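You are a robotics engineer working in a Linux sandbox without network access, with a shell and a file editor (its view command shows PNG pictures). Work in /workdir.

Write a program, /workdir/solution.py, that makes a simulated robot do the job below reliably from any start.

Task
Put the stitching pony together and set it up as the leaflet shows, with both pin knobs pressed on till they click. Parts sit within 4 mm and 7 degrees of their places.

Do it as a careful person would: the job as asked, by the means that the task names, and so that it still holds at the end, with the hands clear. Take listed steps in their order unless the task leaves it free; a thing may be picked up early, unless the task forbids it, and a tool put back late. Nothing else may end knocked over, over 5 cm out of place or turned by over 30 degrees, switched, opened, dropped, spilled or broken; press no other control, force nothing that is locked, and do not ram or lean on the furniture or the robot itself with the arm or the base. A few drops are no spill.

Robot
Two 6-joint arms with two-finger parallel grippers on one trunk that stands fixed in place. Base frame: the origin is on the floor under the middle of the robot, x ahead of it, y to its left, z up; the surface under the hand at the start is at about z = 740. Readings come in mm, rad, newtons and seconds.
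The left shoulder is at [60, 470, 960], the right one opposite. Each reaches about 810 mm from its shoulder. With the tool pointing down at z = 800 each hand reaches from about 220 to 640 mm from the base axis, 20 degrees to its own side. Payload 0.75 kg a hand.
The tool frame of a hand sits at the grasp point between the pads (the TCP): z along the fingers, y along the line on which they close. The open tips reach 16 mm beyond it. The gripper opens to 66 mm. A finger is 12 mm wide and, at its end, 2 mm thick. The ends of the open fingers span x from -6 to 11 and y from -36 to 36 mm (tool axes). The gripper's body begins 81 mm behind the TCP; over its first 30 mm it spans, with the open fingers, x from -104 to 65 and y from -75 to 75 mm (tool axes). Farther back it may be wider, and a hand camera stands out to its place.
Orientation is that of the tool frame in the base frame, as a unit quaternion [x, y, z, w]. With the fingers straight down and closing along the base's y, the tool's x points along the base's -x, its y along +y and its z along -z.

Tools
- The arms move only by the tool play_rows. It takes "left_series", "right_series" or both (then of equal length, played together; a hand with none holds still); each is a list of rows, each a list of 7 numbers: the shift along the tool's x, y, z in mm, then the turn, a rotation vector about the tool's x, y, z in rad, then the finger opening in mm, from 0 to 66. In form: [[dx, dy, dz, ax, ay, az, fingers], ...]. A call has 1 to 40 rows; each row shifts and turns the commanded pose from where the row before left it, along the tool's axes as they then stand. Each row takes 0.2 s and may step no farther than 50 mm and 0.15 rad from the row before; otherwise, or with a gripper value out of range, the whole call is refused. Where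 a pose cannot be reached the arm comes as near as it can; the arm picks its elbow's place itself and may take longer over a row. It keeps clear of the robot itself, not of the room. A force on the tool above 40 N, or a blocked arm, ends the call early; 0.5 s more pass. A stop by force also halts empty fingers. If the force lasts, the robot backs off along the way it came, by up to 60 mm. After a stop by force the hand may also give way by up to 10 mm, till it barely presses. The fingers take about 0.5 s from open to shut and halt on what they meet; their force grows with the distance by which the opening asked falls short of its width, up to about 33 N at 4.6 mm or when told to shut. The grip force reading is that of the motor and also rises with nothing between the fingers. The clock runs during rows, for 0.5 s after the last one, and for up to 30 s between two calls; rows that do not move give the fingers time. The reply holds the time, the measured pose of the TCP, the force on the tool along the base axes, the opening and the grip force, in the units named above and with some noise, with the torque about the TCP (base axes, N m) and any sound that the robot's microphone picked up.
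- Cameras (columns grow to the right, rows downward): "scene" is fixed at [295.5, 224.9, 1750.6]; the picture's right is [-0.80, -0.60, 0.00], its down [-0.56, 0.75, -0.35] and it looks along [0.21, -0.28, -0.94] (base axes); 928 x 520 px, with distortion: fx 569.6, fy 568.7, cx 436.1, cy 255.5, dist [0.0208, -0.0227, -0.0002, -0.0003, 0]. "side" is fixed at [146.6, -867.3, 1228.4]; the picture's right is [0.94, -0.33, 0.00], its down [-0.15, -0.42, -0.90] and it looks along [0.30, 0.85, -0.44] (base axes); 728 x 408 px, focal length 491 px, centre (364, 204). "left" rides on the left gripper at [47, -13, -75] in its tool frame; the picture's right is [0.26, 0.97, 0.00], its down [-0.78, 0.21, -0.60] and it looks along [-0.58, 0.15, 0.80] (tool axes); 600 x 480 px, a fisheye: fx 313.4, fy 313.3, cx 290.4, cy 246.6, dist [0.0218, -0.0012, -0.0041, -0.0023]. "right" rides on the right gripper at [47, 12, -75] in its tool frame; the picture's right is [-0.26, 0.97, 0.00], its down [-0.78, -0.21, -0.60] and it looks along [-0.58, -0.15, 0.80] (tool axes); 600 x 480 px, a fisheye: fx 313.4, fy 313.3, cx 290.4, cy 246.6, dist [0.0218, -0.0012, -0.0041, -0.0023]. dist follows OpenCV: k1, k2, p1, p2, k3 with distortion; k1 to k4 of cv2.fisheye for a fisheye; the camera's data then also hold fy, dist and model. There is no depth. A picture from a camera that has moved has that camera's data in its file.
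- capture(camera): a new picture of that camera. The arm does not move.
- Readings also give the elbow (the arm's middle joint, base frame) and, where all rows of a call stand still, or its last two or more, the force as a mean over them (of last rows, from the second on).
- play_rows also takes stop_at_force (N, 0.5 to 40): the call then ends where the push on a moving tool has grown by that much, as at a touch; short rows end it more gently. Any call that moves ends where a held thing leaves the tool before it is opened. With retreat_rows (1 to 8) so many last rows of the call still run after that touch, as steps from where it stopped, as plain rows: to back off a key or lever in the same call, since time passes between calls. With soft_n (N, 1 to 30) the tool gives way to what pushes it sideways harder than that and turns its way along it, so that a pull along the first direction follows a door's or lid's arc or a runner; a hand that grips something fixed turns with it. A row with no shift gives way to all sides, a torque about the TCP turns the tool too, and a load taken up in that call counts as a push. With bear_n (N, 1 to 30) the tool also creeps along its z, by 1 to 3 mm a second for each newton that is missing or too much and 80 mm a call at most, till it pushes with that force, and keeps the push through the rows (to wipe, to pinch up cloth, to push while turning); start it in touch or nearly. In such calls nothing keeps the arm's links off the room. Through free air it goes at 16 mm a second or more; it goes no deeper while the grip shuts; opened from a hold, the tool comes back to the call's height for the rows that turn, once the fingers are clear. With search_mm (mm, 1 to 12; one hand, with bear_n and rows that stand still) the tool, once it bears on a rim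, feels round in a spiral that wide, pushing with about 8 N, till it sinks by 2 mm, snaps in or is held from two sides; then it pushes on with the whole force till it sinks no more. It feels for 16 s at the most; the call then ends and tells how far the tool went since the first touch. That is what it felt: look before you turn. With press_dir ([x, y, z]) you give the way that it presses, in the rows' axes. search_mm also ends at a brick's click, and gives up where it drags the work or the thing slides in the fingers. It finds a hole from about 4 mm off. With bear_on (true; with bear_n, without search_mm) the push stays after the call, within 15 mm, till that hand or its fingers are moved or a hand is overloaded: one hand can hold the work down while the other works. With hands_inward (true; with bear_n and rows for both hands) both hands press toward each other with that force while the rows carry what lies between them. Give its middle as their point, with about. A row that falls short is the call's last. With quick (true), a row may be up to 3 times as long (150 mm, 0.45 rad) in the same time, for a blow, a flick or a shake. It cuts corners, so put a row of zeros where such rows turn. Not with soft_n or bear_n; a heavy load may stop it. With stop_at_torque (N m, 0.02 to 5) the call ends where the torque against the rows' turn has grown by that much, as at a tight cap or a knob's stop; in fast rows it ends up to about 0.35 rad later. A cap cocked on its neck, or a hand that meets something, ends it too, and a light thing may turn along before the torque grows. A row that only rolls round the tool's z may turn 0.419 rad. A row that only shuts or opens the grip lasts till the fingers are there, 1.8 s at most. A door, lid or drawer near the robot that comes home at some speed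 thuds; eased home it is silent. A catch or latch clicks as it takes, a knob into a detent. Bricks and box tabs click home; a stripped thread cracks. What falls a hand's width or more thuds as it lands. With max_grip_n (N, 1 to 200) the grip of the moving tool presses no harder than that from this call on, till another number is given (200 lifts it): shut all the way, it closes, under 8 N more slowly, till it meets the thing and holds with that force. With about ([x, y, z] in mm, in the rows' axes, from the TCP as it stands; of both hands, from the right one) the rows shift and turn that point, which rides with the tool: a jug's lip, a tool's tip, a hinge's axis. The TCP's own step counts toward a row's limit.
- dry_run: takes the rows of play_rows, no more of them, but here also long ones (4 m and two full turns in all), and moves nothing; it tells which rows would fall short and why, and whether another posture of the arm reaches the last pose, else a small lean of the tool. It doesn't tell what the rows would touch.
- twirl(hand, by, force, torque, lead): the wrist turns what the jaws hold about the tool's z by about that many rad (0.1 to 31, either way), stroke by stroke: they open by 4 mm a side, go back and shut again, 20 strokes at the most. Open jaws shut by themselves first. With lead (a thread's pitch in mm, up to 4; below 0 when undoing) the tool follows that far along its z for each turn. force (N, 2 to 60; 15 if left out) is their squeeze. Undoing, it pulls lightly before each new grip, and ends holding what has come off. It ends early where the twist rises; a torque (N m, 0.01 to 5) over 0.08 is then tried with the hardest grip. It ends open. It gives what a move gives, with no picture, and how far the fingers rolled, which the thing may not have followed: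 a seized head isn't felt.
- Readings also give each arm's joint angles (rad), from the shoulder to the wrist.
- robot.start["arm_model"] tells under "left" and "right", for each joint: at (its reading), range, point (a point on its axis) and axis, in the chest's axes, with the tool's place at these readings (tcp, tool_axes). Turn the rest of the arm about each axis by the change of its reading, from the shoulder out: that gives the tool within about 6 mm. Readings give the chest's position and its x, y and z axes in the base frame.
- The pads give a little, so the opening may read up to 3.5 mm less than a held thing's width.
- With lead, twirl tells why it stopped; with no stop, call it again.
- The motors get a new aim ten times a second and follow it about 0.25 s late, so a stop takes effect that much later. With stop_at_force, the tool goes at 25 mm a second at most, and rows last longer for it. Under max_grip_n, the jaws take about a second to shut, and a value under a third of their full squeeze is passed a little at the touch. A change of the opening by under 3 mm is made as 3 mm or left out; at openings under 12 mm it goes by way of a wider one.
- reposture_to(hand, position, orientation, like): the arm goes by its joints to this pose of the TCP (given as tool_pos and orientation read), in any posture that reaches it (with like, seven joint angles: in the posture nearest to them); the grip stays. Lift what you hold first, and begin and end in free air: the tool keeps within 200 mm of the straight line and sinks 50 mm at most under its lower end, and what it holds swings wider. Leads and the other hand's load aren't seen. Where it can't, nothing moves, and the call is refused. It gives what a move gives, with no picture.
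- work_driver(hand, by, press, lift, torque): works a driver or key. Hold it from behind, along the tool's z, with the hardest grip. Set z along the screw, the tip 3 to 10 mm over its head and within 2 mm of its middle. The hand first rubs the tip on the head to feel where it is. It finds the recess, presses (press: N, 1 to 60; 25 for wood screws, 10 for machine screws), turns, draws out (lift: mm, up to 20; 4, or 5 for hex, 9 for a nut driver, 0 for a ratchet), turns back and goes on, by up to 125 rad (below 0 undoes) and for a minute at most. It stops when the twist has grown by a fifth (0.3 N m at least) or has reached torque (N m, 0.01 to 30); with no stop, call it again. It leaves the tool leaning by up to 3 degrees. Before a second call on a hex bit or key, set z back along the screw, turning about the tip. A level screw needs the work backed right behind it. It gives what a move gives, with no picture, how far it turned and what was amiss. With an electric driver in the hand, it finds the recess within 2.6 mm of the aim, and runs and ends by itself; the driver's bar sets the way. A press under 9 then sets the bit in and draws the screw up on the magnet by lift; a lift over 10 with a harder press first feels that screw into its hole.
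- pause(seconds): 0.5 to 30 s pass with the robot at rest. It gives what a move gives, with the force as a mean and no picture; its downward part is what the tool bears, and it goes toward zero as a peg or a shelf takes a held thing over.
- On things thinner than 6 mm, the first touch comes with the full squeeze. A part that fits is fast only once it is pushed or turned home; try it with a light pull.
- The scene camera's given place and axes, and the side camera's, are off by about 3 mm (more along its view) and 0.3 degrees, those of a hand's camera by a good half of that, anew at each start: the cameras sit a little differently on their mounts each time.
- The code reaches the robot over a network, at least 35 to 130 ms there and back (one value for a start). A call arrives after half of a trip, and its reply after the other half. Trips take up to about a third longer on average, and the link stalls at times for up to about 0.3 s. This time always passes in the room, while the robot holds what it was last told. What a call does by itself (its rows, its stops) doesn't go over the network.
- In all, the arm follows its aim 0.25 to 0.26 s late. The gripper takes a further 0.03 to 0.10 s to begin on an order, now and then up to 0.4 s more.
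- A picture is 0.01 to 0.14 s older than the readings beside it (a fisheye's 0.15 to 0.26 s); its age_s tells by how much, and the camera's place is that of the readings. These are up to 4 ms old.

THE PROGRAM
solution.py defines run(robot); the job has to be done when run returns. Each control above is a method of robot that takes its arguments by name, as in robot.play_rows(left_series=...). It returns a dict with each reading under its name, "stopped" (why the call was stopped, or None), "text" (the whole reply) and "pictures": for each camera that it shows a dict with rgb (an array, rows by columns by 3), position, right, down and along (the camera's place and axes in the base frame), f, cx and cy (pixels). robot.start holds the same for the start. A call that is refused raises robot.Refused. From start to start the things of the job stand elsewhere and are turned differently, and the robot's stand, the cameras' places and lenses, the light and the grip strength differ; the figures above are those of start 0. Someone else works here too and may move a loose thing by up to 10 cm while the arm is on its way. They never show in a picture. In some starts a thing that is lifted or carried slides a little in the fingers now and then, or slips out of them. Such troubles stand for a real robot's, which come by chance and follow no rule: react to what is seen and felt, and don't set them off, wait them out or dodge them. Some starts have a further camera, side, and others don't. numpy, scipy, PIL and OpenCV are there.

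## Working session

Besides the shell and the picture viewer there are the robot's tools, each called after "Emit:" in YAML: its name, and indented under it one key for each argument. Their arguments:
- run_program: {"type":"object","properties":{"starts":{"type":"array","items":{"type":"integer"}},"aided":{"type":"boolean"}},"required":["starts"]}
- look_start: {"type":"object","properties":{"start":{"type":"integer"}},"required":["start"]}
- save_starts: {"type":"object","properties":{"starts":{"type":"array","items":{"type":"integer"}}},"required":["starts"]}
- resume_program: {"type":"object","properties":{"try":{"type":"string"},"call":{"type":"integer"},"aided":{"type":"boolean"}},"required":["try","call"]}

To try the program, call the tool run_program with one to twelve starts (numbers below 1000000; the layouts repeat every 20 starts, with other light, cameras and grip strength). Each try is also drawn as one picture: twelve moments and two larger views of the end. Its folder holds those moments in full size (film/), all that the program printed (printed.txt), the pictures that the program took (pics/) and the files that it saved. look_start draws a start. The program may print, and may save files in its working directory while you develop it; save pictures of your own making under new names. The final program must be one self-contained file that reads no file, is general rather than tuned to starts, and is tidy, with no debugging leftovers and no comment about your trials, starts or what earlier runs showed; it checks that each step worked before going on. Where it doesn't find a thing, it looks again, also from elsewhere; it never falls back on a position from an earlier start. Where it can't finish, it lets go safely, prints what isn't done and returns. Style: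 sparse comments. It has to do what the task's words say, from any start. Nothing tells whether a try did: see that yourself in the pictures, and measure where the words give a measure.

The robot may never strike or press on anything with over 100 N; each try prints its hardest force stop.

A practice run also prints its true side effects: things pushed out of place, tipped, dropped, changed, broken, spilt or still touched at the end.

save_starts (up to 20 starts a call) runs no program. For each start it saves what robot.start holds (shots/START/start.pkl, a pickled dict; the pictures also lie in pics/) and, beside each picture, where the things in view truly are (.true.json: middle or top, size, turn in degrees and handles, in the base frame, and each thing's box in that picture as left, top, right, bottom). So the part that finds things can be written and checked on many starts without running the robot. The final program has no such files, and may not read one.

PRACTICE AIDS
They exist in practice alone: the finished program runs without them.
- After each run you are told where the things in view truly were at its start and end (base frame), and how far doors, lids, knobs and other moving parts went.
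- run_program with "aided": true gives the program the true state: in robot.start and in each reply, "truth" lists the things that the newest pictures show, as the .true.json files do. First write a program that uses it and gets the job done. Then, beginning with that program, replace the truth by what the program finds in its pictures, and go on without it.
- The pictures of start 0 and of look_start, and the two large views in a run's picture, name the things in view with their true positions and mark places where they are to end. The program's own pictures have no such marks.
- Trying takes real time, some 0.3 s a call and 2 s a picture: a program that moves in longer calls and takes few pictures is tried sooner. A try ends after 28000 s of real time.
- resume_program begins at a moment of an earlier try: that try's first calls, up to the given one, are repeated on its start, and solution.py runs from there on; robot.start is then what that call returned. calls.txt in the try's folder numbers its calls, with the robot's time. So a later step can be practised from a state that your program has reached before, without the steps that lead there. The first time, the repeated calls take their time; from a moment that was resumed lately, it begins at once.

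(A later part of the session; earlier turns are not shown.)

```bash
cd /workdir; cat src/f_world.py
```

```text
# ---------------------------------------------------------------- the estimate of the whole scene

class Frame:
    """A pose relative to a parent frame; its error is six entries of the world's covariance."""

    def __init__(self, world, T, parent=None, shift=0., turn=0.):
        self.world, self.T, self.parent = world, T, parent
        self.slot = slice(6 * len(world.frames), 6 * len(world.frames) + 6)
        world.frames.append(self)
        world.cov = np.pad(world.cov, (0, 6))
        self.forget(spread_of(pose(), shift, turn))

    @property
    def pose(self):
        return self.T if self.parent is None else self.parent.pose @ self.T

    def own_jacobian(self):
        return np.eye(6)

    def step(self, d):
        self.T = nudge(self.T, d)

    def jacobian(self, relative_to=None):
        J = np.zeros((6, len(self.world.cov))) if self.parent is None else adjoint(inv(self.T)) @ self.parent.jacobian()
        J[:, self.slot] = self.own_jacobian()
        if relative_to is not None:
            J -= adjoint(inv(self.pose) @ relative_to.pose) @ relative_to.jacobian()
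        return J

    def doubt(self, relative_to=None):
        J = self.jacobian(relative_to)
        return J @ self.world.cov @ J.T + 1e-10 * np.eye(6)

    def forget(self, cov):
        self.world.cov[self.slot], self.world.cov[:, self.slot] = 0, 0
        self.world.cov[self.slot, self.slot] = cov

    def loosen(self, cov):
        self.world.cov[self.slot, self.slot] += cov

    def attach(self, parent):
        A = np.eye(len(self.world.cov))
        A[self.slot] = self.jacobian(parent)
        self.T, self.parent = self.pose if parent is None else inv(parent.pose) @ self.pose, parent
        self.world.cov = A @ self.world.cov @ A.T


class Joints(Frame):
    """The tool as the joints give it; its error lies in the joints' zeros."""

    def __init__(self, world, shoulder):
        self.q, self.zeros = np.zeros(6), np.zeros(6)
        super().__init__(world, pose(), shoulder)

    def own_jacobian(self):
        return tool_jacobian(self.q + self.zeros)

    def step(self, d):
        self.zeros = self.zeros + d
        self.T = links(self.q + self.zeros)[2]


class Limb:
    """Where one arm and its camera truly are."""

    def __init__(self, world, hand, shoulder):
        self.hand, self.width, self.origin = hand, OPEN, shoulder
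        self.shoulder = Frame(world, pose(shoulder))
        self.joints = Joints(world, self.shoulder)
        self.tool = Frame(world, pose(), self.joints)
        self.camera = Frame(world, camera_mount(hand), self.tool, (1.2, 1.2, 2.4), .14)
        self.forget()

    def forget(self):
        self.shoulder.T = pose(self.origin)
        self.shoulder.forget(spread_of(pose(), (4, 4, 1.5), (.4, .4, .05)))
        self.joints.forget(np.diag((np.array([1, .8, .8, 2.5, 2, 2.5]) * DEG) ** 2))

    def read(self, q, width):
        moved = np.abs(q - self.joints.q).max()
        self.joints.q, self.width = q, width
        self.joints.step(np.zeros(6))
        if moved > .12:
            self.tool.T = pose()
            self.tool.forget(spread_of(pose(), .3, .08))
            self.joints.loosen(np.eye(6) * (.004 * DEG) ** 2)
        else:
            self.tool.loosen(spread_of(pose(), .03 + 1.5 * moved, .01 + .4 * moved))

    def posture(self, T):
        """The joint readings at which the tool truly stands at T."""
        return posture(inv(self.shoulder.T) @ T) - self.joints.zeros

    def tool_at(self, q):
        return self.shoulder.T @ links(q + self.joints.zeros)[2]

    def gazes(self, target, eyes, rolls):
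        """Tool poses, by eye and roll, that show the target in the clear upper middle of the hand's picture."""
        mount = self.camera.T
        gaze = turn_onto(mount[:3, :3] @ unit([0, -.3, 1]), EZ)
        way = unit(target - np.atleast_2d(eyes))
        facing = spin(2, np.arctan2(way[:, 1], way[:, 0])) @ spin(1, np.arccos(way[:, 2]))
        R = facing[:, None] @ spin(2, rolls) @ gaze
        return poses(np.atleast_2d(eyes)[:, None] - R @ mount[:3, 3], R)

    def solids(self, own_camera=False, q=None):
        tool = self.tool.pose if q is None else self.tool_at(q)
        fingers = [(FINGER_SHADOWS[side], tool @ pose((0, side * self.width / 2, 0))) for side in (1, -1)]
        upper, fore, _ = links((self.joints.q if q is None else q) + self.joints.zeros)
        rest = [(PALM, tool), (FORE_LINK, self.shoulder.T @ fore), (UPPER_LINK, self.shoulder.T @ upper)]
        return fingers if own_camera else fingers + rest


class Thing(Frame):
    def __init__(self, world, kind):
        super().__init__(world, pose())
        self.kind, self.shape, self.found, self.seated = kind, kind.shape, False, False
        self.merit = 0.

    def put(self, T, parent=None, shift=4., turn=5.):
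        """Sets it down at T, relative to the parent; flat on the table, it can only slide and spin."""
        self.T, self.parent, self.found = T, parent, True
        rest = self.lying(T) if parent is None else None
        if rest is None:
            self.forget(spread_of(T, shift, turn, self.shape.middle))
        else:
            self.T = rest
            self.forget(spread_of(rest, (shift, shift, .3), (.2, .2, turn), self.shape.middle))

    def lying(self, T):
        return resting(self.kind, T)


def resting(kind, T, height=3., tilt=3.5):
    """The pose flat on the table that is next to T, if there is one."""
    middle = kind.shape.middle
    ups = np.array([S[:3, :3] @ U[2, :3] for U in kind.rests for S in kind.alike])
    up = ups[(ups @ T[2, :3]).argmax()]
    if kind.turned and abs(up[2]) < .99:
        up = np.r_[unit(T[2, :2]) * norm(up[:2]), up[2]]
    R = turn_onto(T[:3, :3] @ up, EZ) @ T[:3, :3]
    flat = pose(apply(T, middle) - R @ middle, R)
    lift = TABLE - apply(flat, kind.shape.hull)[:, 2].min() + (kind.shape.lo[2] if up[2] > .99 else 0)
    return shifted(flat, EZ * lift) if abs(lift) < height and up @ T[2, :3] > np.cos(tilt * DEG) else None


class Shot(View):
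    """A picture together with the state of the robot when it was taken."""

    def __init__(self, world, name, picture):
        super().__init__(name, picture, world.greys.get(name))
        world.greys[name] = self.grey
        if name not in world.cameras:
            world.cameras[name] = Frame(world, self.nominal, None, (3.5, 3.5, 6), .4)
        self.camera, self.world = world.cameras[name], world
        self.readings = {hand: (limb.joints.q, limb.width) for hand, limb in world.limbs.items()}
        self.refresh()

    def refresh(self):
        self.pose = self.camera.pose
        self.blockers = [solid for hand, limb in self.world.limbs.items() for solid in limb.solids(hand == self.name)]

    def backdrop(self):
        """Which pixels look past the table."""
        width, height = self.lens.size
        rays = self.lens.rays(grid(np.arange(1.5, height, 4), np.arange(1.5, width, 4), 0)[:, 1::-1]) @ self.pose[:3, :3].T
        spots = self.pose[:3, 3] + rays * (self.pose[2, 3] - TABLE) / np.maximum(-rays[:, 2:], 1e-3)
        off = np.uint8(self.world.inset(spots) < 0).reshape(len(np.arange(1.5, height, 4)), -1)
        return cv2.resize(off, (width, height), interpolation=cv2.INTER_NEAREST) > 0

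    def bare(self, spots):
        """The chance that the bare table shows at these points; nan where they are out of view."""
        P = apply(inv(self.pose), spots)
        uv = self.lens.project(P)
        return np.where(self.lens.sees(uv) & (P[..., 2] > 10), self.chance(BENCH, uv) + self.chance(CREAM, uv), np.nan)


class World:
    def __init__(self, shoulders):
        self.frames, self.cov, self.greys, self.things = [], np.zeros((0, 0)), {}, []
        self.edge = np.array([200., 0.])
        self.limbs = {hand: Limb(self, hand, shoulders[hand]) for hand in HANDS}
        self.cameras = {hand: limb.camera for hand, limb in self.limbs.items()}

    def add(self, kind):
        self.things.append(Thing(self, kind))
        return self.things[-1]

    def inset(self, P):
        """How far points lie within the part of the table that is in use."""
        x, y = P[..., 0], P[..., 1]
        return np.minimum(np.minimum(x - self.edge[0] - self.edge[1] * y, 1000 - x), 780 - np.abs(y))

    def bodies(self, without=()):
        return [(t.shape, t.pose) for t in self.things if t.found and t not in without]

    def correct(self, frame, reference, X, H, g=np.zeros(6)):
        """Takes in that the frame was measured at X from the reference, with information H and gradient g there."""
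        taken = np.zeros(len(self.cov))
        for _ in range(3):
            J = frame.jacobian(reference)
            gain = self.cov @ J.T @ np.linalg.inv(np.eye(6) + H @ J @ self.cov @ J.T)
            now = frame.pose if reference is None else inv(reference.pose) @ frame.pose
            change = gain @ (g + H @ (between(now, X) + J @ taken)) - taken
            taken += change
            for f in self.frames:
                f.step(change[f.slot])
            if np.abs(change).max() < .2:
                break
        self.cov -= gain @ H @ J @ self.cov
        self.cov = (self.cov + self.cov.T) / 2

    def recall(self, readings):
        for hand, (q, width) in readings.items():
            self.limbs[hand].read(q, width)

    def haze(self, shot, thing, cov):
        """How far (px) the thing may be from where it is expected in the shot; None if it is out of view."""
        X = inv(shot.pose) @ thing.pose
        P = thing.shape.face[:60]
        P = P[shot.lens.sees(shot.lens.project(apply(X, P)))]
        if len(P) < 6:
            return None
        rays = P[::6] - inv(X)[:3, 3]
        levers, sight = np.array([np.c_[np.eye(3), -skew(p)] for p in P[::6]]), unit(rays)[:, :, None]
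        levers -= sight * (sight.transpose(0, 2, 1) @ levers)
        return np.sqrt(np.einsum('nij,jk,nik->n', levers, cov, levers).max()) * shot.lens.f[0] / norm(rays).mean()

    def match_colours(self, shot, thing, cov, haze):
        T, shape = thing.pose, thing.shape
        evidence, stiffness = Evidence(shot, thing.kind, self.bodies([thing]), 1 + haze / 25), np.linalg.inv(cov)

        def score(Ts):
            D = inv(T) @ Ts
            d = np.c_[D[:, :3, 3], Rotation.from_matrix(D[:, :3, :3]).as_rotvec()]
            return evidence.score(Ts, 500) - shape.area / 1500 * ((d @ stiffness) * d).sum(1)
        trials = scatter(np.tile(T, (300, 1, 1)), cov, 1.2)
        return climb(score, trials[np.argsort(-score(trials))[:3]], lambda Ts, s: scatter(Ts, cov, .8 * s), 12)[0][0]

    def measure(self, shot, thing, extra=0.):
        """Fits one thing in a shot, about where it may be; None if too little of it can be seen."""
        shot.refresh()
        T, cov = thing.pose, thing.doubt(shot.camera) + extra
        haze, guess, reach = self.haze(shot, thing, cov), None, 2 * cov
        if haze is None:
            return None
        if haze > 9 and STEEL not in thing.kind.mats:
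            guess, size = self.match_colours(shot, thing, cov, haze), thing.shape.radius
            rough = spread_of(guess, 2.5 + size / 30, 1 + 200 / size, thing.shape.middle)
            reach = np.linalg.inv(np.linalg.inv(rough) + np.linalg.inv(2 * cov))
        fit = Fit(thing.shape, T, cov, [shot], self.bodies([thing]), guess, reach)
        if fit.points < 8:
            return None
        d = between(T, fit.T)
        fit.surprise = np.sqrt(d @ np.linalg.solve(cov, d))
        return fit

    def track(self, shot, thing, extra=0., enough=.55):
        fit = self.measure(shot, thing, extra)
        if fit:
            fit.good = fit.share > enough and fit.hits > 6 and fit.surprise < 5.5
        if fit and fit.good:
            thing.loosen(extra)
            self.correct(thing, shot.camera, inv(shot.pose) @ fit.T, fit.H, fit.g)
            shot.refresh()
        return fit

    def fit_fingers(self, shot):
        """Finds how the camera sits on the hand from the open fingers in its picture."""
        limb = self.limbs[shot.name]
        blades = Shape(*[Piece(FINGERS[s].pieces[0].verts + (0, s * limb.width / 2, 0), BLACK) for s in (1, -1)])
        blades.rank[blades.points[:, 2] < -28] = np.inf
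        shot.refresh()
        shot.blockers = []
        fit = Fit(blades, limb.tool.pose, limb.tool.doubt(limb.camera), [shot], [])
        if fit.share > .4:
            self.correct(limb.tool, limb.camera, inv(shot.pose) @ fit.T, fit.H, fit.g)
        shot.refresh()
        return fit
```

```bash
cd /workdir; cat src/g_find.py src/h_arm.py
```

```text
# ---------------------------------------------------------------- finding things

FIELD_LO, FIELD_HI = np.array([215., -640.]), np.array([900., 680.])
CUBE_TURNS = Rotation.create_group('O').as_matrix()


def distinct(kind, Ts, count, gap, turn=np.inf):
    """The numbers of the first poses that differ from all before them."""
    middles, keep = Ts[:, :3, :3] @ kind.shape.middle + Ts[:, :3, 3], []
    for k in range(len(Ts)):
        near = [j for j in keep if norm(middles[j] - middles[k]) < gap]
        if all(turn < 4 and kind.apart(Ts[j], Ts[k])[1] > turn for j in near):
            keep.append(k)
            if len(keep) == count:
                break
    return keep


class Search:
    """Looks for one more thing of a kind in some shots."""

    def __init__(self, kind, shots, others):
        self.kind, self.shape, self.shots, self.others = kind, kind.shape, shots, others
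        self.evidence = [Evidence(shot, kind, others) for shot in shots]
        self.corners = self.shape.hull[::1 + len(self.shape.hull) // 40]
        self.count = int(np.clip(self.shape.area / 90, 130, 700))

    def score(self, Ts, count, evidence=None):
        evidence = evidence or self.evidence
        sunk = TABLE - (Ts[:, 2, :3] @ self.corners.T).min(1) - Ts[:, 2, 3]
        return sum(e.score(Ts, count) for e in evidence) - np.maximum(sunk - 1, 0) * self.shape.area * len(evidence) / 100

    def showing(self, T, count):
        """The evidence of those shots that show most of a thing at T."""
        marks = np.array([e.worth(T) for e in self.evidence])
        return [self.evidence[k] for k in np.argsort(-marks)[:count] if marks[k] > 0]

    def guesses(self, flat, near=None, reach=np.inf, count=10):
        shape, size = self.shape, self.shape.radius
        step = np.clip(size / 8, 4, 14)
        rests = self.kind.rests[:1] if self.kind.fixture else self.kind.rests
        levels = np.unique([np.round(apply(T, shape.centre)[2] / 8) * 8 for T in rests]) if flat else [15, 35, 60, 90]
        lo, hi = (FIELD_LO, FIELD_HI) if near is None else (near[:2] - reach, near[:2] + reach)
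        spots = grid(np.arange(lo[0], hi[0], step), np.arange(lo[1], hi[1], step), TABLE + np.array(levels))
        votes = sum(e.votes(spots) for e in self.evidence)
        cell = np.unique((spots[:, :2] // max(size, 25)), axis=0, return_inverse=True)[1].ravel()
        weight = np.maximum(votes - .2, 0) ** 3
        weight /= np.bincount(cell, weight)[cell] ** .6 + 1e-9
        if not weight.any():
            return np.zeros((0, 4, 4))
        n = 1500 if flat else 2500
        spots = spots[RNG.choice(len(spots), n, p=weight / weight.sum())]
        if flat:
            Ts = poses(0, spin(2, RNG.uniform(0, 2 * np.pi, n))) @ np.array(rests)[RNG.integers(len(rests), size=n)]
        else:
            Ts = poses(0, Rotation.from_quat(RNG.normal(size=(n, 4))).as_matrix())
        anchor = (shape.face[RNG.integers(len(shape.face), size=n)] + shape.centre) / 2
        shift = spots - (Ts[:, :3, :3] @ anchor[:, :, None])[..., 0] - Ts[:, :3, 3]
        Ts[:, :3, 3] += np.c_[shift[:, :2], np.full(n, TABLE)] if flat else shift
        Ts = Ts[np.argsort(-self.score(Ts, self.count // 3))[:500]]
        return Ts[distinct(self.kind, Ts, count, max(size * .7, 20), np.inf if flat else 1.)]

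    def improve(self, Ts, flat, scale=1., evidence=None):
        shift, turn = np.array([1, 1, not flat]) * self.shape.radius / 5, np.array([not flat, not flat, 1.5]) * .25
        return climb(lambda Us: self.score(Us, self.count, evidence), Ts,
                     lambda Us, s: shake(Us, self.shape.middle, shift, turn, s * scale), 8, 12)

    def lookalikes(self, T):
        """T, and T turned in the ways that leave its outline much the same."""
        size = self.shape.hi - self.shape.lo
        Ts = np.array([T] + [T @ self.kind.about_middle(R) for R in CUBE_TURNS
                             if (np.abs(R) @ size)[size.argmax()] > .55 * size.max()])
        Ts = Ts[distinct(self.kind, Ts, 24, 1e3, .5)]
        return Ts[Ts[:, 2, 2] > .9] if self.kind.fixture else Ts

    def settle(self, T, views=4):
        """The best fit among the poses that look like T, flat on the table or not."""
        evidence = self.showing(T, views)
        if not evidence:
            return None
        shots, middle = [e.shot for e in evidence], self.shape.middle
        Ts = self.lookalikes(T)
        flat = np.array([U for U in (resting(self.kind, U, 25, 25) for U in Ts) if U is not None])
        options = list(zip(*self.improve(flat, True, .4, evidence))) if len(flat) else []
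        if self.kind.leans or not len(flat):
            options += [(U, mark * .97) for U, mark in zip(*self.improve(Ts, False, .4, evidence))]
        options.sort(key=lambda option: -option[1])
        best = None
        for U, mark in options[:8]:
            if mark < options[0][1] - .3 * abs(options[0][1]):
                break
            for _ in range(2):
                rest = resting(self.kind, U)
                U = U if rest is None else rest
                shift, turn = 2 + self.shape.radius / 30, 1 + 150 / self.shape.radius
                cov = spread_of(U, shift, turn, middle) if rest is None else spread_of(
                    U, (shift, shift, .4), (.3, .3, turn), middle)
                fit = Fit(self.shape, U, cov, shots, self.others)
                U = fit.T
                if rest is not None or resting(self.kind, U) is None:
                    break
            fit.mark = (fit.hits + .5 * fit.inner_hits - .4 * fit.points) * (.93 if rest is None else 1)
            if best is None or fit.mark > best.mark:
                best = fit
        inner, inner_area, outer, outer_area = sum(e.fill(best.T) for e in evidence)
        best.contrast = inner / (inner_area + 1e-6) - outer / (outer_area + 1e-6)
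        best.merit = best.share * min(best.contrast, 1) * min(best.points / 40, 1)
        return best

    def find(self, near=None, reach=np.inf, anyhow=False):
        """The best fit among the likeliest places, or None."""
        options, best = [], None
        for flat in (True, False) if self.kind.leans or anyhow else (True,):
            Ts = self.guesses(flat, near, reach)
            if len(Ts):
                options += zip(*self.improve(Ts, flat))
        Ts = np.array([T for T, mark in sorted(options, key=lambda option: -option[1]) if mark > 0]).reshape(-1, 4, 4)
        for T in Ts[distinct(self.kind, Ts, 6, self.shape.radius * .5)]:
            fit = self.settle(T)
            if fit and .25 < fit.merit < .7:
                fit = max(fit, self.settle(fit.T) or fit, key=lambda f: f.merit)
            if fit and (best is None or fit.merit > best.merit):
                best = fit
            if best and best.merit > .7:
                break
        return best


def find_leaflets(shots, others):
    """Poses of the leaflets that stand behind the work, from the pale border of their paper."""
    t = np.linspace(.04, .96, 14)[:, None]
    low, high, half = np.array([0, 0, 3.]), np.array([147, 0, 263.]), EY * 210
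    slope = unit(high - low)
    border = np.vstack([low + half * (2 * t - 1), high + half * (2 * t - 1), low + (high - low) * t + half,
                        low + (high - low) * t - half])
    inward = np.repeat([slope, -slope, -EY, EY], len(t), 0)
    spots = np.float32([border + 4 * inward, border - 5 * inward])
    weight = np.repeat([2, .5, 1, 1], len(t))

    def score(Ts, evidence):
        marks = 0
        for e in evidence:
            X = np.float32(inv(e.shot.pose) @ Ts)
            inside, outside = e.at(spots[:, None] @ X[:, :3, :3].transpose(0, 2, 1) + X[:, None, :3, 3])
            marks = marks + (np.minimum(inside, .6) - outside) * (inside * outside != 0) @ weight
        return marks

    coarse, fine = ([Evidence(shot, LEAFLET, others, blur) for shot in shots] for blur in (2., .8))
    places = grid(np.arange(600, 940, 9), np.arange(-1000, 1000, 30), np.arange(-24, 25, 4) * DEG)
    Ts = poses(places * [1, 1, 0] + EZ * TABLE, spin(2, places[:, 2]))
    Ts = Ts[np.argsort(-score(Ts, coarse[:3]))[:800]]
    Ts, marks = climb(lambda Us: score(Us, fine), Ts[distinct(LEAFLET, Ts, 40, 40)],
                      lambda Us, s: shake(Us, low, np.array([8, 30, 0]), EZ * .05, s))
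    found = []
    for k in distinct(LEAFLET, Ts, 3, 400):
        fit = Fit(LEAFLET.shape, Ts[k], spread_of(Ts[k], (3, 3, 1), (.2, .5, 1)), shots, others)
        fit.mark = marks[k]
        found.append(fit)
    return found


def find_table_edge(shots):
    """The table's front edge, as x at y = 0 and its slope."""
    lines, y = grid(np.arange(150, 420, 2), np.arange(-6, 7) * .01, 0), np.arange(-450, 450, 15.)
    spots = np.stack(np.broadcast_arrays(lines[:, :1] + lines[:, 1:2] * y, y, TABLE), -1)
    marks = sum(np.nan_to_num(shot.bare(spots + a * EX) - shot.bare(spots - a * EX)) for shot in shots for a in (4, 12, 30))
    return lines[marks.sum(1).argmax(), :2]


class Scene(World):
    """The world with the things of the job in it, and the means to find them."""

    def __init__(self, shoulders):
        super().__init__(shoulders)
        self.base, self.rack, self.tray = (self.add(kind) for kind in (BASE, RACK, TRAY))
        self.parts = [self.add(kind) for kind in (BAR, JAW, JAW, SPACER, COVER, COVER, BLUE_REEL, GOLD_REEL, NEEDLE_CASE,
                                                  WAX, WEDGE, WASHER, KNOB, KNOB, PIN, PIN)]
        self.clutter, self.unsafe = np.zeros((0, 3)), np.zeros((0, 3))

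    def revisit(self, shots):
        """Goes through earlier shots, each with the arms as they then stood."""
        now = {hand: (limb.joints.q, limb.width) for hand, limb in self.limbs.items()}
        for shot in shots:
            self.recall(shot.readings)
            shot.refresh()
            yield shot
        self.recall(now)

    def seek(self, thing, shots, near=None, reach=np.inf, anyhow=False, enough=.42):
        """Searches for a thing, and keeps the better of what it finds and what it had."""
        search = Search(thing.kind, shots, self.bodies([thing]))
        fits = [search.settle(thing.pose, 6)] if thing.found else []
        if not fits or not fits[0] or fits[0].merit < .78:
            fits.append(search.find(near, reach, anyhow))
        best = max((fit for fit in fits if fit), key=lambda fit: fit.merit, default=None)
        thing.merit, thing.found = best.merit if best else 0., False
        if thing.merit > enough:
            thing.put(best.T, None, 2., 60 / thing.shape.radius + 1)
        return thing.found

    def calibrate(self, shots):
        """Finds the base and the holders, and from them how the arms and cameras truly stand."""
        fixed, fixtures = [shot for shot in shots if shot.name not in HANDS], (self.base, self.rack, self.tray)
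        self.edge = find_table_edge(fixed)
        if not any(self.seek(self.base, some, enough=.3) for some in [fixed, fixed] + [[shot] for shot in shots]):
            return False
        for shot in self.revisit(shots):
            if shot.name in HANDS:
                self.fit_fingers(shot)
        for turn in range(5):
            self.base.put(self.base.T, None, 8, 2.5)
            for limb in self.limbs.values():
                limb.forget()
            fits = [self.measure(shot, self.base) for shot in self.revisit(shots)]
            order = [shots[k] for k in np.argsort([-fit.hits * fit.share ** 6 if fit else 0 for fit in fits])]
            shares = {hand: [] for hand in self.cameras}
            for shot in self.revisit(order):
                fits = [self.track(shot, thing, enough=.68 if turn == 1 else .6) for thing in fixtures if thing.found]
                shares[shot.name] += [fits[0].share] if fits[0] else []
            if turn and all(np.median(shares[hand] or 0) > .78 - .03 * turn for hand in HANDS):
                self.correct(self.base, None, self.base.pose, np.diag([1e2, 1e2, 0, 0, 0, 1e6]))
                return True
            self.edge = find_table_edge(list(self.revisit(shots)))
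            for thing in fixtures:
                self.seek(thing, shots, enough=.3 if thing is self.base else .42)
        return False

    def chart(self, shots):
        shots = list(self.revisit(shots))
        fixed = [shot for shot in shots if shot.name not in HANDS]
        if not any(thing.kind is LEAFLET for thing in self.things):
            for fit in find_leaflets(fixed + shots[len(fixed) + 2::3], self.bodies()):
                if fit.share > .35 and fit.mark > 35:
                    self.add(LEAFLET).put(fit.T)
        coloured = [thing for thing in self.parts if thing.kind is not PIN and not thing.seated]
        for turn in range(3):
            for thing in coloured + [self.rack, self.tray] * (turn == 1):
                if not thing.found or turn == 1 and (thing.kind.leans or thing.merit < .7):
                    self.seek(thing, shots, anyhow=turn == 2, enough=.42 if turn else .55)
        for pin, hole in zip(self.parts[-2:], TRAY_PINS):
            if self.tray.found and not pin.found:
                pin.put(self.tray.pose @ hole, None, 1.2, 2.)
        self.map_clutter(shots)

    def map_clutter(self, shots):
        """Marks the spots of the table on which some other thing lies, and those not known to be bare."""
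        spots = grid(np.arange(FIELD_LO[0], FIELD_HI[0], 6), np.arange(FIELD_LO[1], FIELD_HI[1], 6), TABLE + 4)
        views, bare, flat = np.zeros((3, len(spots)))
        for shot in shots:
            hidden = np.zeros(shot.bins.shape, np.uint8)
            for shape, T in self.bodies() + shot.blockers:
                silhouette(shot, shot.pose, shape, T, hidden, 1)
            P = apply(inv(shot.pose), spots)
            uv, chance = shot.lens.project(P), shot.bare(spots)
            seen = np.isfinite(chance)
            seen[seen] = cv2.dilate(hidden, np.ones((5, 5), np.uint8))[tuple(uv[seen, ::-1].astype(int).T)] == 0
            weight = seen * (300 / np.maximum(norm(P), 250))
            views, bare, flat = views + weight, bare + weight * np.nan_to_num(chance), flat + weight * shot.chance(GREEN, uv)
        self.unsafe = spots[bare < .3 * views]
        self.clutter = spots[(bare + flat < .25 * views) & (views > .2) & (self.inset(spots) > 8)]
# ---------------------------------------------------------------- moving the arms

class Trouble(Exception):
    """A step did not go as planned."""


def softness(q):
    """How far gravity draws each joint from its aim, and how far friction lets it trail."""
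    _, fore, tool = links(q)
    outward = np.stack([np.cos(q[..., 0]), np.sin(q[..., 0]), 0 * q[..., 0]], -1)
    elbow, arm, hand = ((v * outward).sum(-1) for v in (fore[..., :3, 3], fore[..., :3, 2], tool[..., :3, 2]))
    shoulder_load, elbow_load = .0012 * elbow + .195 * arm + .035 * hand, .195 * arm + .035 * hand
    roll_load = .2 * np.cross(tool[..., :3, 2], fore[..., :3, 2])[..., 2]
    pitch_load = .2 * (fore[..., :3, :3] @ spin(2, q[..., 3]) @ spin(1, q[..., 4]))[..., 2, 0] * -1
    none = 0 * elbow
    sag = np.stack([none, 48 * shoulder_load, 40 * elbow_load, 50 * roll_load, 27 * pitch_load + 1.5, none], -1)
    drag = np.stack([none + 2.2, 4 + 25 * np.abs(shoulder_load), 4 + 20 * np.abs(elbow_load), none + 3, none + 3.3, none + 2.8], -1)
    return sag / 1000, drag / 1000


class Arm:
    def __init__(self, rig, hand):
        self.rig, self.hand, self.limb = rig, hand, rig.scene.limbs[hand]
        self.sign = np.array([-1, 1, 1, -1, 1, -1]) if hand == 'left' else np.ones(6)
        self.opening, self.aim, self.held = OPEN, None, None
        self.way, self.learnt = np.zeros(6), np.zeros((2, 6))

    @property
    def q(self):
        return self.limb.joints.q

    @property
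    def tool(self):
        return self.limb.tool.pose

    def read(self, reply):
        """The angle readings are coarse; the tool's position reading sharpens them."""
        q = np.delete(reply[self.hand + '_joint angles'], 2) * self.sign
        T = pose(reply[self.hand + '_tool_pos'] - self.limb.origin,
                 Rotation.from_quat(reply[self.hand + '_orientation']).as_matrix())
        weight = np.repeat([1 / .05, 1 / .0008], 3)
        A = tool_jacobian(q) * weight[:, None]
        q = q + np.linalg.solve(A.T @ A + np.eye(6) / .0006 ** 2, A.T @ (between(links(q)[2], T) * weight))
        self.limb.read(q, reply[self.hand + '_gripper_width'])
        self.force = np.array(reply[self.hand + '_contact_force'])

    def lag(self, q, way):
        sag, drag = softness(q)
        return sag - way * drag + (1 - way) / 2 * self.learnt[0] + (1 + way) / 2 * self.learnt[1]

    def learn(self, moved, rate):
        miss = self.q - self.aim - self.lag(self.q, self.way)
        for row, side in zip(self.learnt, (self.way < -.9, self.way > .9)):
            row[:] = np.clip(row + rate * miss * (moved & side), -.01, .01)

    def synchronise(self):
        """Makes the commanded pose a known one again."""
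        self.aim, self.way = self.q - self.lag(self.q, 0.), np.zeros(6)
        T = links(self.aim)[2]
        try:
            self.rig.take(self.rig.robot.reposture_to(
                hand=self.hand, position=(T[:3, 3] + self.limb.origin).tolist(),
                orientation=Rotation.from_matrix(T[:3, :3]).as_quat().tolist(),
                like=np.insert(self.aim * self.sign, 2, 0).tolist()))
        except self.rig.robot.Refused:
            pass

    def play(self, aims, still=0, **options):
        """One row for each of the aims, or more where they lie far apart."""
        fine = [self.aim]
        for aim in aims:
            d = between(*links([fine[-1], aim])[2])
            fine += list(np.linspace(fine[-1], aim, int(max(norm(d[:3]) / 46, norm(d[3:]) / .14)) + 2)[1:])
        fine += fine[-1:] * still
        for first in range(0, len(fine) - 1, 40):
            Ts = links(fine[first:first + 41])[2]
            rows = [[*between(A, B).tolist(), float(self.opening)] for A, B in zip(Ts, Ts[1:])]
            reply = self.rig.take(self.rig.robot.play_rows(**{self.hand + '_series': rows}, **options))
            self.aim, self.rig.stirred = fine[first:first + 41][-1], still < 2
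            if reply['stopped']:
                self.aim = self.q.copy()
                self.synchronise()
                raise Trouble(reply['stopped'])

    def grip(self, opening, **options):
        self.opening = opening
        self.play([], 2, **options)

    def follow(self, postures, still=0):
        """Passes through the postures, aiming beyond each by what gravity and friction will take."""
        ways = []
        for step in np.diff([self.q, *postures], axis=0):
            self.way = np.clip(self.way + step / .002, -1, 1)
            ways.append(self.way)
        self.play(postures - self.lag(np.array(postures), np.array(ways)), still)

    def travel(self, corners, pace=1., still=2):
        """Along straight lines in joint space, easing in and out."""
        corners = np.array([self.q, *corners])
        fine = np.vstack([np.linspace(a, b, 30, endpoint=False) for a, b in zip(corners, corners[1:])] + [corners[-1]])
        Ts = links(fine)[2]
        turn = np.arccos(np.clip(((Ts[1:, :3, :3] * Ts[:-1, :3, :3]).sum((1, 2)) - 1) / 2, -1, 1))
        effort = np.max([norm(np.diff(Ts[:, :3, 3], axis=0)) / 42, turn / .13, np.abs(np.diff(fine, axis=0)).max(1) / .2], 0)
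        way = np.r_[0, np.cumsum(effort + 1e-9)] / pace
        count = int(np.ceil(way[-1] + 1.6))
        speed = np.minimum(np.minimum(np.arange(1, count + 1), np.arange(count, 0, -1) - .4) / 1.8, 1)
        marks = np.cumsum(speed) / speed.sum() * way[-1]
        self.follow(np.array([np.interp(marks, way, column) for column in fine.T]).T, still)
        self.learn(np.abs(corners[-1] - corners[-2]) > .03, .3)
        note('travel', self.hand, 'miss', (self.q - corners[-1]) * 1000)

    def posture(self, T):
        """The joints for a tool pose, by way of what the pictures have told about the arm as it stands."""
        return self.limb.posture(T @ inv(self.limb.tool.T))

    def glide(self, T, stride=8., still=0):
        """Moves the tool along a straight line."""
        d = between(self.tool, T)
        count = int(max(norm(d[:3]), 150 * norm(d[3:])) / stride) + 1
        postures = np.array([self.posture(blend(self.tool, T, (k + 1) / count)) for k in range(count)])
        if slack(postures).min() < -.06 or np.abs(np.diff([self.q, *postures], axis=0)).max() > .5:
            raise Trouble('the %s arm does not reach' % self.hand)
        self.follow(postures, still)

    def miss(self, T, point):
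        """How far a point of the tool is from where it would be at T."""
        return apply(self.tool, point) - apply(T, point)

    def settle(self, T, point=TIP, within=.6, axis=None, tries=6):
        """Edges the tool to T until a point of it is there; along the axis, less care is needed."""
        for k in range(tries + 1):
            miss = self.miss(T, point)
            if axis is not None:
                miss = miss - .6 * axis * (axis @ miss)
            note('  settle', k, self.miss(T, point), angle(inv(T) @ self.tool) / DEG, (self.q - self.posture(T)) * 1000)
            if k == tries or norm(miss) < within + .06 * k and angle(inv(T) @ self.tool) < 1.2 * DEG:
                return norm(miss)
            q = self.posture(T)
            gap = q - self.q
            move = np.abs(gap) > np.where(gap * self.way > 0, .0005, [.0008, .0008, .001, .004, .002, .008])
            self.way = np.where(move, np.sign(gap), self.way)
            self.play([np.where(move, q - self.lag(q, self.way), self.aim)])
            self.learn(move, .6)


class Rig:
    """The robot, with the estimate of the scene that its readings and pictures feed."""

    def __init__(self, robot):
        self.robot, start = robot, robot.start
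        chest = np.round(start['chest position'])
        self.scene = Scene({hand: chest + start['arm_model'][hand]['point'][1] for hand in HANDS})
        self.arms = {hand: Arm(self, hand) for hand in HANDS}
        self.fixed_cameras = [name for name in start['pictures'] if name not in HANDS]
        self.heard, self.stirred = '', False
        self.take(start)

    def take(self, reply):
        for arm in self.arms.values():
            arm.read(reply)
        self.heard += reply.get('text') or ''
        return reply

    def shoot(self, name):
        if self.stirred:
            self.stirred = False
            self.take(self.robot.pause(seconds=.5))
        return Shot(self.scene, name, self.robot.capture(camera=name)['pictures'][name])

    def other(self, arm):
        return self.arms[HANDS[arm.hand == HANDS[0]]]
```

```bash
cd /workdir; cat src/i_plan.py src/j_route.py
```

```text
# ---------------------------------------------------------------- planning

HOP = 4.
BACK_OFF = 40.


def inverses(Ts):
    R = Ts[..., :3, :3].swapaxes(-1, -2)
    return poses(-(R @ Ts[..., :3, 3:])[..., 0], R)


def gaps(a, Ts, b, T, limit):
    """The distance, up to a limit, of shape a at each of many poses from shape b at T."""
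    X = inv(T) @ Ts
    pairs, near, out = ((a, b, X), (b, a, inverses(X))), True, np.full(len(X), float(limit))
    for one, other, Y in pairs:
        apart = np.abs(Y[:, :3, :3] @ one.middle + Y[:, :3, 3] - other.middle)
        near = near & (apart < (np.abs(Y[:, :3, :3]) @ (one.hi - one.lo) + other.hi - other.lo) / 2 + limit).all(1)
    near = np.flatnonzero(near)
    for one, other, Y in pairs if len(near) else ():
        P = one.skin @ Y[near, :3, :3].transpose(0, 2, 1) + Y[near, None, :3, 3]
        i, j = np.nonzero(((P > other.lo - limit) & (P < other.hi + limit)).all(-1))
        np.minimum.at(out, near[i], other.distance(P[i, j]))
    return out


def heights(shape, Ts):
    return (Ts[..., 2, :3] @ shape.hull.T).min(-1) + Ts[..., 2, 3] - TABLE


def finger_poses(tools, opening):
    return [(FINGERS[side], tools @ poses(np.multiply.outer(opening, EY * side / 2), np.zeros(np.shape(opening) + (1, 1)) + np.eye(3)))
            for side in (1, -1)]


class Room:
    """What an arm and its load have to keep clear of."""

    def __init__(self, scene, without=(), extra=()):
        self.bodies, self.extra = scene.bodies(without) + list(extra), list(extra)
        self.clutter = np.vstack([scene.clutter + EZ * z for z in (3, 14)])

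    def gap(self, shape, Ts, limit, more=()):
        out = np.minimum(heights(shape, Ts), limit)
        for body, T in self.bodies + list(more):
            out = np.minimum(out, gaps(shape, Ts, body, T, limit))
        for k in np.flatnonzero(heights(shape, Ts) < 18 + limit) if len(self.clutter) else ():
            near = self.clutter[norm(self.clutter - apply(Ts[k], shape.middle)) < shape.radius + limit]
            if len(near):
                out[k] = min(out[k], shape.distance(apply(inv(Ts[k]), near)).min())
        return out

    def arm_gap(self, limb, q, opening, limit):
        """Clearance at each posture; the fingers may come closer to things than the rest."""
        upper, fore, tools = (limb.shoulder.T @ T for T in links(q + limb.joints.zeros))
        fixed = [(PLATFORM, pose())]
        return np.min([self.gap(shape, Ts, limit, fixed) for shape, Ts in finger_poses(tools, opening)] + [
            self.gap(PALM, tools, limit + 3, fixed) - 3, self.gap(FORE_LINK, fore, limit + 10, fixed) - 10] + [
            gaps(UPPER_LINK, upper, shape, T, limit + 10) - 10 for shape, T in self.extra], 0)


class Grasps:
    """All the ways to pinch a kind of thing: tool poses in its frame, with their widths and drawbacks."""

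    known = {}

    @classmethod
    def of(cls, kind):
        return cls.known.get(kind) or cls.known.setdefault(kind, cls(kind))

    def __init__(self, kind):
        rows = []
        for axis, width, middles in kind.pinches:
            for y, a, depth in itertools.product((axis, -axis), np.arange(48) * np.pi / 24, (3, 12)):
                z = rot(axis * a) @ np.roll(axis, 1)
                R = np.c_[np.cross(y, z), y, z]
                rows += [(pose(middle - R @ [3, 0, depth], R), width) for middle in middles]
        G, width, shape = np.array([row[0] for row in rows]), np.array([row[1] for row in rows]), kind.shape
        pad = grid((-1, 3, 7), (-1, 1), (-4, 2, 7, 11, 15))[None].repeat(len(G), 0)
        pad[:, :, 1] *= width[:, None] / 2 - 2.2
        pad = pad @ G[:, :3, :3].transpose(0, 2, 1) + G[:, None, :3, 3]
        cover = (shape.distance(pad.reshape(-1, 3)) < 0).reshape(len(G), -1).mean(1)
        keep = (cover > .3) & (gaps(PALM, G, shape, pose(), 8) > 6)
        for back in (0, 15, 30):
            for finger_shape, Ts in finger_poses(G @ pose(-EZ * back), width + 3):
                keep[keep] = gaps(finger_shape, Ts[keep], shape, pose(), 1) > 0
        lever = norm(G[:, :3, :3] @ [3, 0, 7] + G[:, :3, 3] - shape.centre)
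        self.T, self.width = G[keep], width[keep]
        self.cost = (2.5 * (1 - cover) ** 2 + (lever / 70) ** 2)[keep]


def strain(q):
    """The cost of postures near the limits, the stretched elbow and the straight wrist."""
    room = slack(q)
    cost = (np.maximum(.8 - q[..., 2], 0) * 3) ** 2 + (np.maximum(.55 - q[..., 4], 0) * 4) ** 2 + np.maximum(.2 - room, 0) * 4
    return np.where(room > .02, cost, np.inf)


class Station:
    """A pose of a thing, with the cost there of each hand, symmetry and grasp."""

    def __init__(self, scene, kind, T, room, out=EZ, travel=20., spare=7., charge=0.):
        self.scene, self.T, self.room, self.way, self.charge = scene, T, room, out * (travel + 10), charge
        self.grasps, self.alike = Grasps.of(kind), kind.alike
        self.opening = np.minimum(self.grasps.width + 2 * spare, OPEN)
        tools = (T @ kind.alike)[:, None] @ self.grasps.T
        self.cost = np.full((2,) + tools.shape[:2], np.inf, np.float32)
        self.checked = np.zeros(self.cost.shape, bool)
        low = np.min([heights(shape, Ts) for shape, Ts in finger_poses(tools, self.opening)], 0)
        able = (low > 2) & (heights(PALM, tools) > 6) & (tools[..., 2, 2] < .3)
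        for h, limb in enumerate(scene.limbs.values()):
            near = able & (norm(tools[..., :3, 3] - HAND_LENGTH * tools[..., :3, 2] - limb.origin) < 615)
            cost = np.max([strain(limb.posture(Ts)) for Ts in self.stops(tools[near])[:3]], 0)
            self.cost[h][near] = cost + .25 * (1 + tools[near][:, 2, 2])

    def stops(self, tools):
        return [tools, tools @ pose(-EZ * BACK_OFF), pose(self.way) @ tools, pose(self.way / 2) @ tools]

    def tool(self, h, g):
        return self.T @ self.alike[self.cost[h, :, g].argmin()] @ self.grasps.T[g]

    def check(self, h, g, rest):
        """Tests for collisions the most promising untested entries, if this one is among them."""
        if self.checked[h, self.cost[h, :, g].argmin(), g]:
            return False
        total = np.where(self.checked[h], np.inf, self.cost[h] + rest)
        total[self.cost[h, :, g].argmin(), g] = -1
        best = np.argsort(total, axis=None)[:30]
        s, g = np.unravel_index(best[np.isfinite(total.ravel()[best])], total.shape)
        limb, gap = self.scene.limbs[HANDS[h]], np.full(len(s), 8.)
        for k, Ts in enumerate(self.stops(self.T @ self.alike[s] @ self.grasps.T[g])):
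            i = np.flatnonzero(gap > 1.5)
            opening = (self.opening if k < 2 else self.grasps.width)[g[i]]
            if len(i):
                gap[i] = np.minimum(gap[i], self.room.arm_gap(limb, limb.posture(Ts[i]), opening, 8))
        self.cost[h, s, g] += np.where(gap > 1.5, (8 - gap) ** 2 / 14, np.inf)
        self.checked[h, s, g] = True
        return True


class Hop:
    def __init__(self, start, end, h, g, cost):
        self.start, self.end, self.hand, self.g, self.cost = start, end, HANDS[h], g, cost
        self.pick, self.place, self.width = start.tool(h, g), end.tool(h, g), start.grasps.width[g]
        self.grasp = inv(start.T) @ self.pick


def chain(start, goals, relays=(), most=3, ceiling=np.inf):
    """The cheapest series of hops from the start to one of the goals, set down at relays in between."""
    stations = [start, *goals, *relays]
    C = np.array([s.cost.min(1).ravel() for s in stations])
    own = np.tile(start.grasps.cost, 2).astype(np.float32) + HOP
    charge = np.float32([s.charge for s in stations])
    final = np.where([s in goals for s in stations], charge, np.inf).astype(np.float32)
    for _ in range(400):
        U, V = [final], []
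        for _ in range(most):
            V.append((C + U[-1][:, None]).min(0) + own)
            U.append(np.minimum(final, np.r_[np.inf, ((C + V[-1]).min(1) + charge)[1:]].astype(np.float32)))
        cost = (C[0] + V[-1]).min()
        if not cost < ceiling:
            return None
        hops, s, sure = [], 0, True
        for level in reversed(range(most)):
            k = (C[s] + V[level]).argmin()
            t = (C[:, k] + U[level]).argmin()
            h, g = divmod(k, len(own) // 2)
            for i, rest in ((s, V[level]), (t, C[s] + own)):
                if stations[i].check(h, g, rest.reshape(2, -1)[h]):
                    C[i], sure = stations[i].cost.min(1).ravel(), False
            hops.append(Hop(stations[s], stations[t], h, g, cost))
            s = t
            if stations[t] in goals:
                break
        if sure:
            return hops
    return None


def relay_stations(scene, thing, room, avoid=()):
    """Poses on free parts of the table in which the thing can be set down and taken up again."""
    kind, rng, cell = thing.kind, np.random.default_rng(5), 4.
    free = np.uint8(scene.inset(grid(np.arange(0, 1000, cell), np.arange(-800, 800, cell), 0)) > 0).reshape(250, 400)
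    for shape, T in room.bodies + list(avoid):
        cv2.fillConvexPoly(free, cv2.convexHull(np.int32(apply(T, shape.hull)[:, 1::-1] / cell + (200, 0))), 0)
    taken = scene.unsafe[norm(scene.unsafe - apply(thing.pose, kind.shape.middle)) > kind.shape.radius + 8]
    free[tuple(np.int32(taken[:, :2] / cell + (0, 200)).T)] = 0
    space = cv2.distanceTransform(cv2.erode(free, np.ones((2, 2), np.uint8)), cv2.DIST_L2, 5) * cell
    rests = np.array([T for T in kind.rests if not kind.turned or abs(T[2, 2]) > .99])
    wobble = np.array([.25 / tipping(kind.shape, T) for T in rests])
    k = rng.choice(len(rests), 5000, p=1 / (1 + wobble) / (1 / (1 + wobble)).sum())
    Ts = poses(rng.uniform((250, -520, TABLE), (640, 520, TABLE), (len(k), 3)), spin(2, rng.uniform(0, 7, len(k)))) @ rests[k]
    P = np.int32((kind.shape.skin[::3] @ Ts[:, :3, :3].transpose(0, 2, 1) + Ts[:, None, :3, 3])[..., :2] / cell) + (0, 200)
    clear = space[P[..., 0], P[..., 1]].min(1)
    fit = np.flatnonzero(clear > rng.uniform(10, 35, len(k)))
    fit = fit[np.argsort(np.abs(Ts[fit, 1, 3]) / 500 + rng.uniform(0, 1, len(fit)))]
    count = int(np.clip(4e5 / len(kind.alike) / len(Grasps.of(kind).T), 40, 260))
    return [Station(scene, kind, Ts[i], room, charge=wobble[k[i]] + 12 / clear[i]) for i in fit[:count]]


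def tipping(shape, T):
    """The tilt at which a thing at rest falls over."""
    foot, centre = apply(T, shape.hull), apply(T, shape.centre)
    foot = cv2.convexHull(np.float32(foot[foot[:, 2] < foot[:, 2].min() + .05, :2]))
    return max(np.arctan2(cv2.pointPolygonTest(foot, (float(centre[0]), float(centre[1])), True), centre[2]), .01)
def route(room, limb, a, b, opening, load=None, margin=24.):
    """The corners of a clear way from posture a to posture b, with a load (shape, pose in the tool) or none."""
    def clearance(Q):
        gap = room.arm_gap(limb, Q, opening, margin)
        return gap if load is None else np.minimum(gap, room.gap(load[0], limb.tool_at(Q) @ load[1], margin, [(PLATFORM, pose())]))

    def marks(Q):
        return (limb.tool_at(Q)[:, :3] @ np.array([[0, 0, 1e2, -1e2], [1e2, -1e2, 0, 0], [0, 0, 0, 0], [1, 1, 1, 1]])).reshape(len(Q), -1) / 2

    def clear(u, v):
        Q = np.linspace(u, v, int(norm(np.diff(marks(np.linspace(u, v, 9)), axis=0)).sum() / 14) + 3)[1:-1]
        need = np.minimum((spare + .2 * norm(marks(Q)[:, None] - marks(ends))).min(1), margin)
        return all((clearance(Q[k::3]) >= need[k::3] - 1e-6).all() for k in range(min(3, len(Q))))

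    ends = np.array([a, b])
    spare = clearance(ends) - 2
    if clear(a, b):
        return [b]
    raised = []
    for T in limb.tool_at(ends):
        inward = unit((limb.origin - T[:3, 3]) * [1, 1, 0])
        raised += [limb.posture(shifted(T, EZ * up + inward * pull - T[:3, 2] * back)) for up, pull, back in (
            (0, 0, 45), (50, 0, 0), (30, 0, 80), (120, 0, 0), (110, 80, 0), (200, 60, 0), (230, 160, 0))]
    raised = np.array(raised + [PARK[limb.hand]])
    pairs = raised[RNG.integers(len(raised), size=(2, 40))]
    mixed = pairs[0] + (pairs[1] - pairs[0]) * RNG.uniform(size=(40, 6)) + RNG.normal(size=(40, 6)) * .1
    nodes = np.vstack([raised, mixed])
    nodes = nodes[slack(nodes) > 0]
    nodes = np.vstack([ends, nodes[clearance(nodes) >= np.minimum(spare.min() + 8, margin) - 1e-6]])
    length, tested = norm((nodes[:, None] - nodes) * [3, 3, 2, 1, 1, .7]) + .25, set()
    for _ in range(120):
        before = dijkstra(length, indices=0, return_predecessors=True)[1]
        if before[1] < 0:
            break
        path = [1]
        while path[0]:
            path.insert(0, before[path[0]])
        for i, j in zip(path, path[1:]):
            if (i, j) not in tested and not clear(nodes[i], nodes[j]):
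                length[i, j] = length[j, i] = 0
                break
            tested.add((i, j))
        else:
            return list(nodes[path[1:]])
    return None


def vantages(room, limb, watched, blockers, across=None):
    """Postures, best first, from which a hand's camera sees the watched points, if it can at right angles to across."""
    target = watched.mean(0)
    spots = grid((170, 230, 310), np.arange(24) * np.pi / 12, np.array([12, 25, 40, 60]) * DEG)
    ways = (spin(2, spots[:, 1]) @ spin(1, -spots[:, 2]))[:, :, 0]
    eyes = target + ways * spots[:, :1]
    Q = limb.posture(limb.gazes(target, eyes, np.arange(12) * np.pi / 6))
    cost = .5 * strain(Q) + .15 * norm(Q - limb.joints.q) + (spots[:, :1] / 250) ** 2
    cost += 0 if across is None else 4 * (ways @ across)[:, None] ** 2
    for k in np.flatnonzero(np.isfinite(cost).any(1)):
        cost[k] += 6 * (cast(blockers, eyes[k], unit(watched - eyes[k]))[0] < norm(watched - eyes[k])).mean()
    order = np.argsort(cost, axis=None)[:np.isfinite(cost).sum()]
    for first in range(0, min(len(order), 300), 20):
        some = Q.reshape(-1, 6)[order[first:first + 20]]
        yield from some[room.arm_gap(limb, some, OPEN, 30) > 28]
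```

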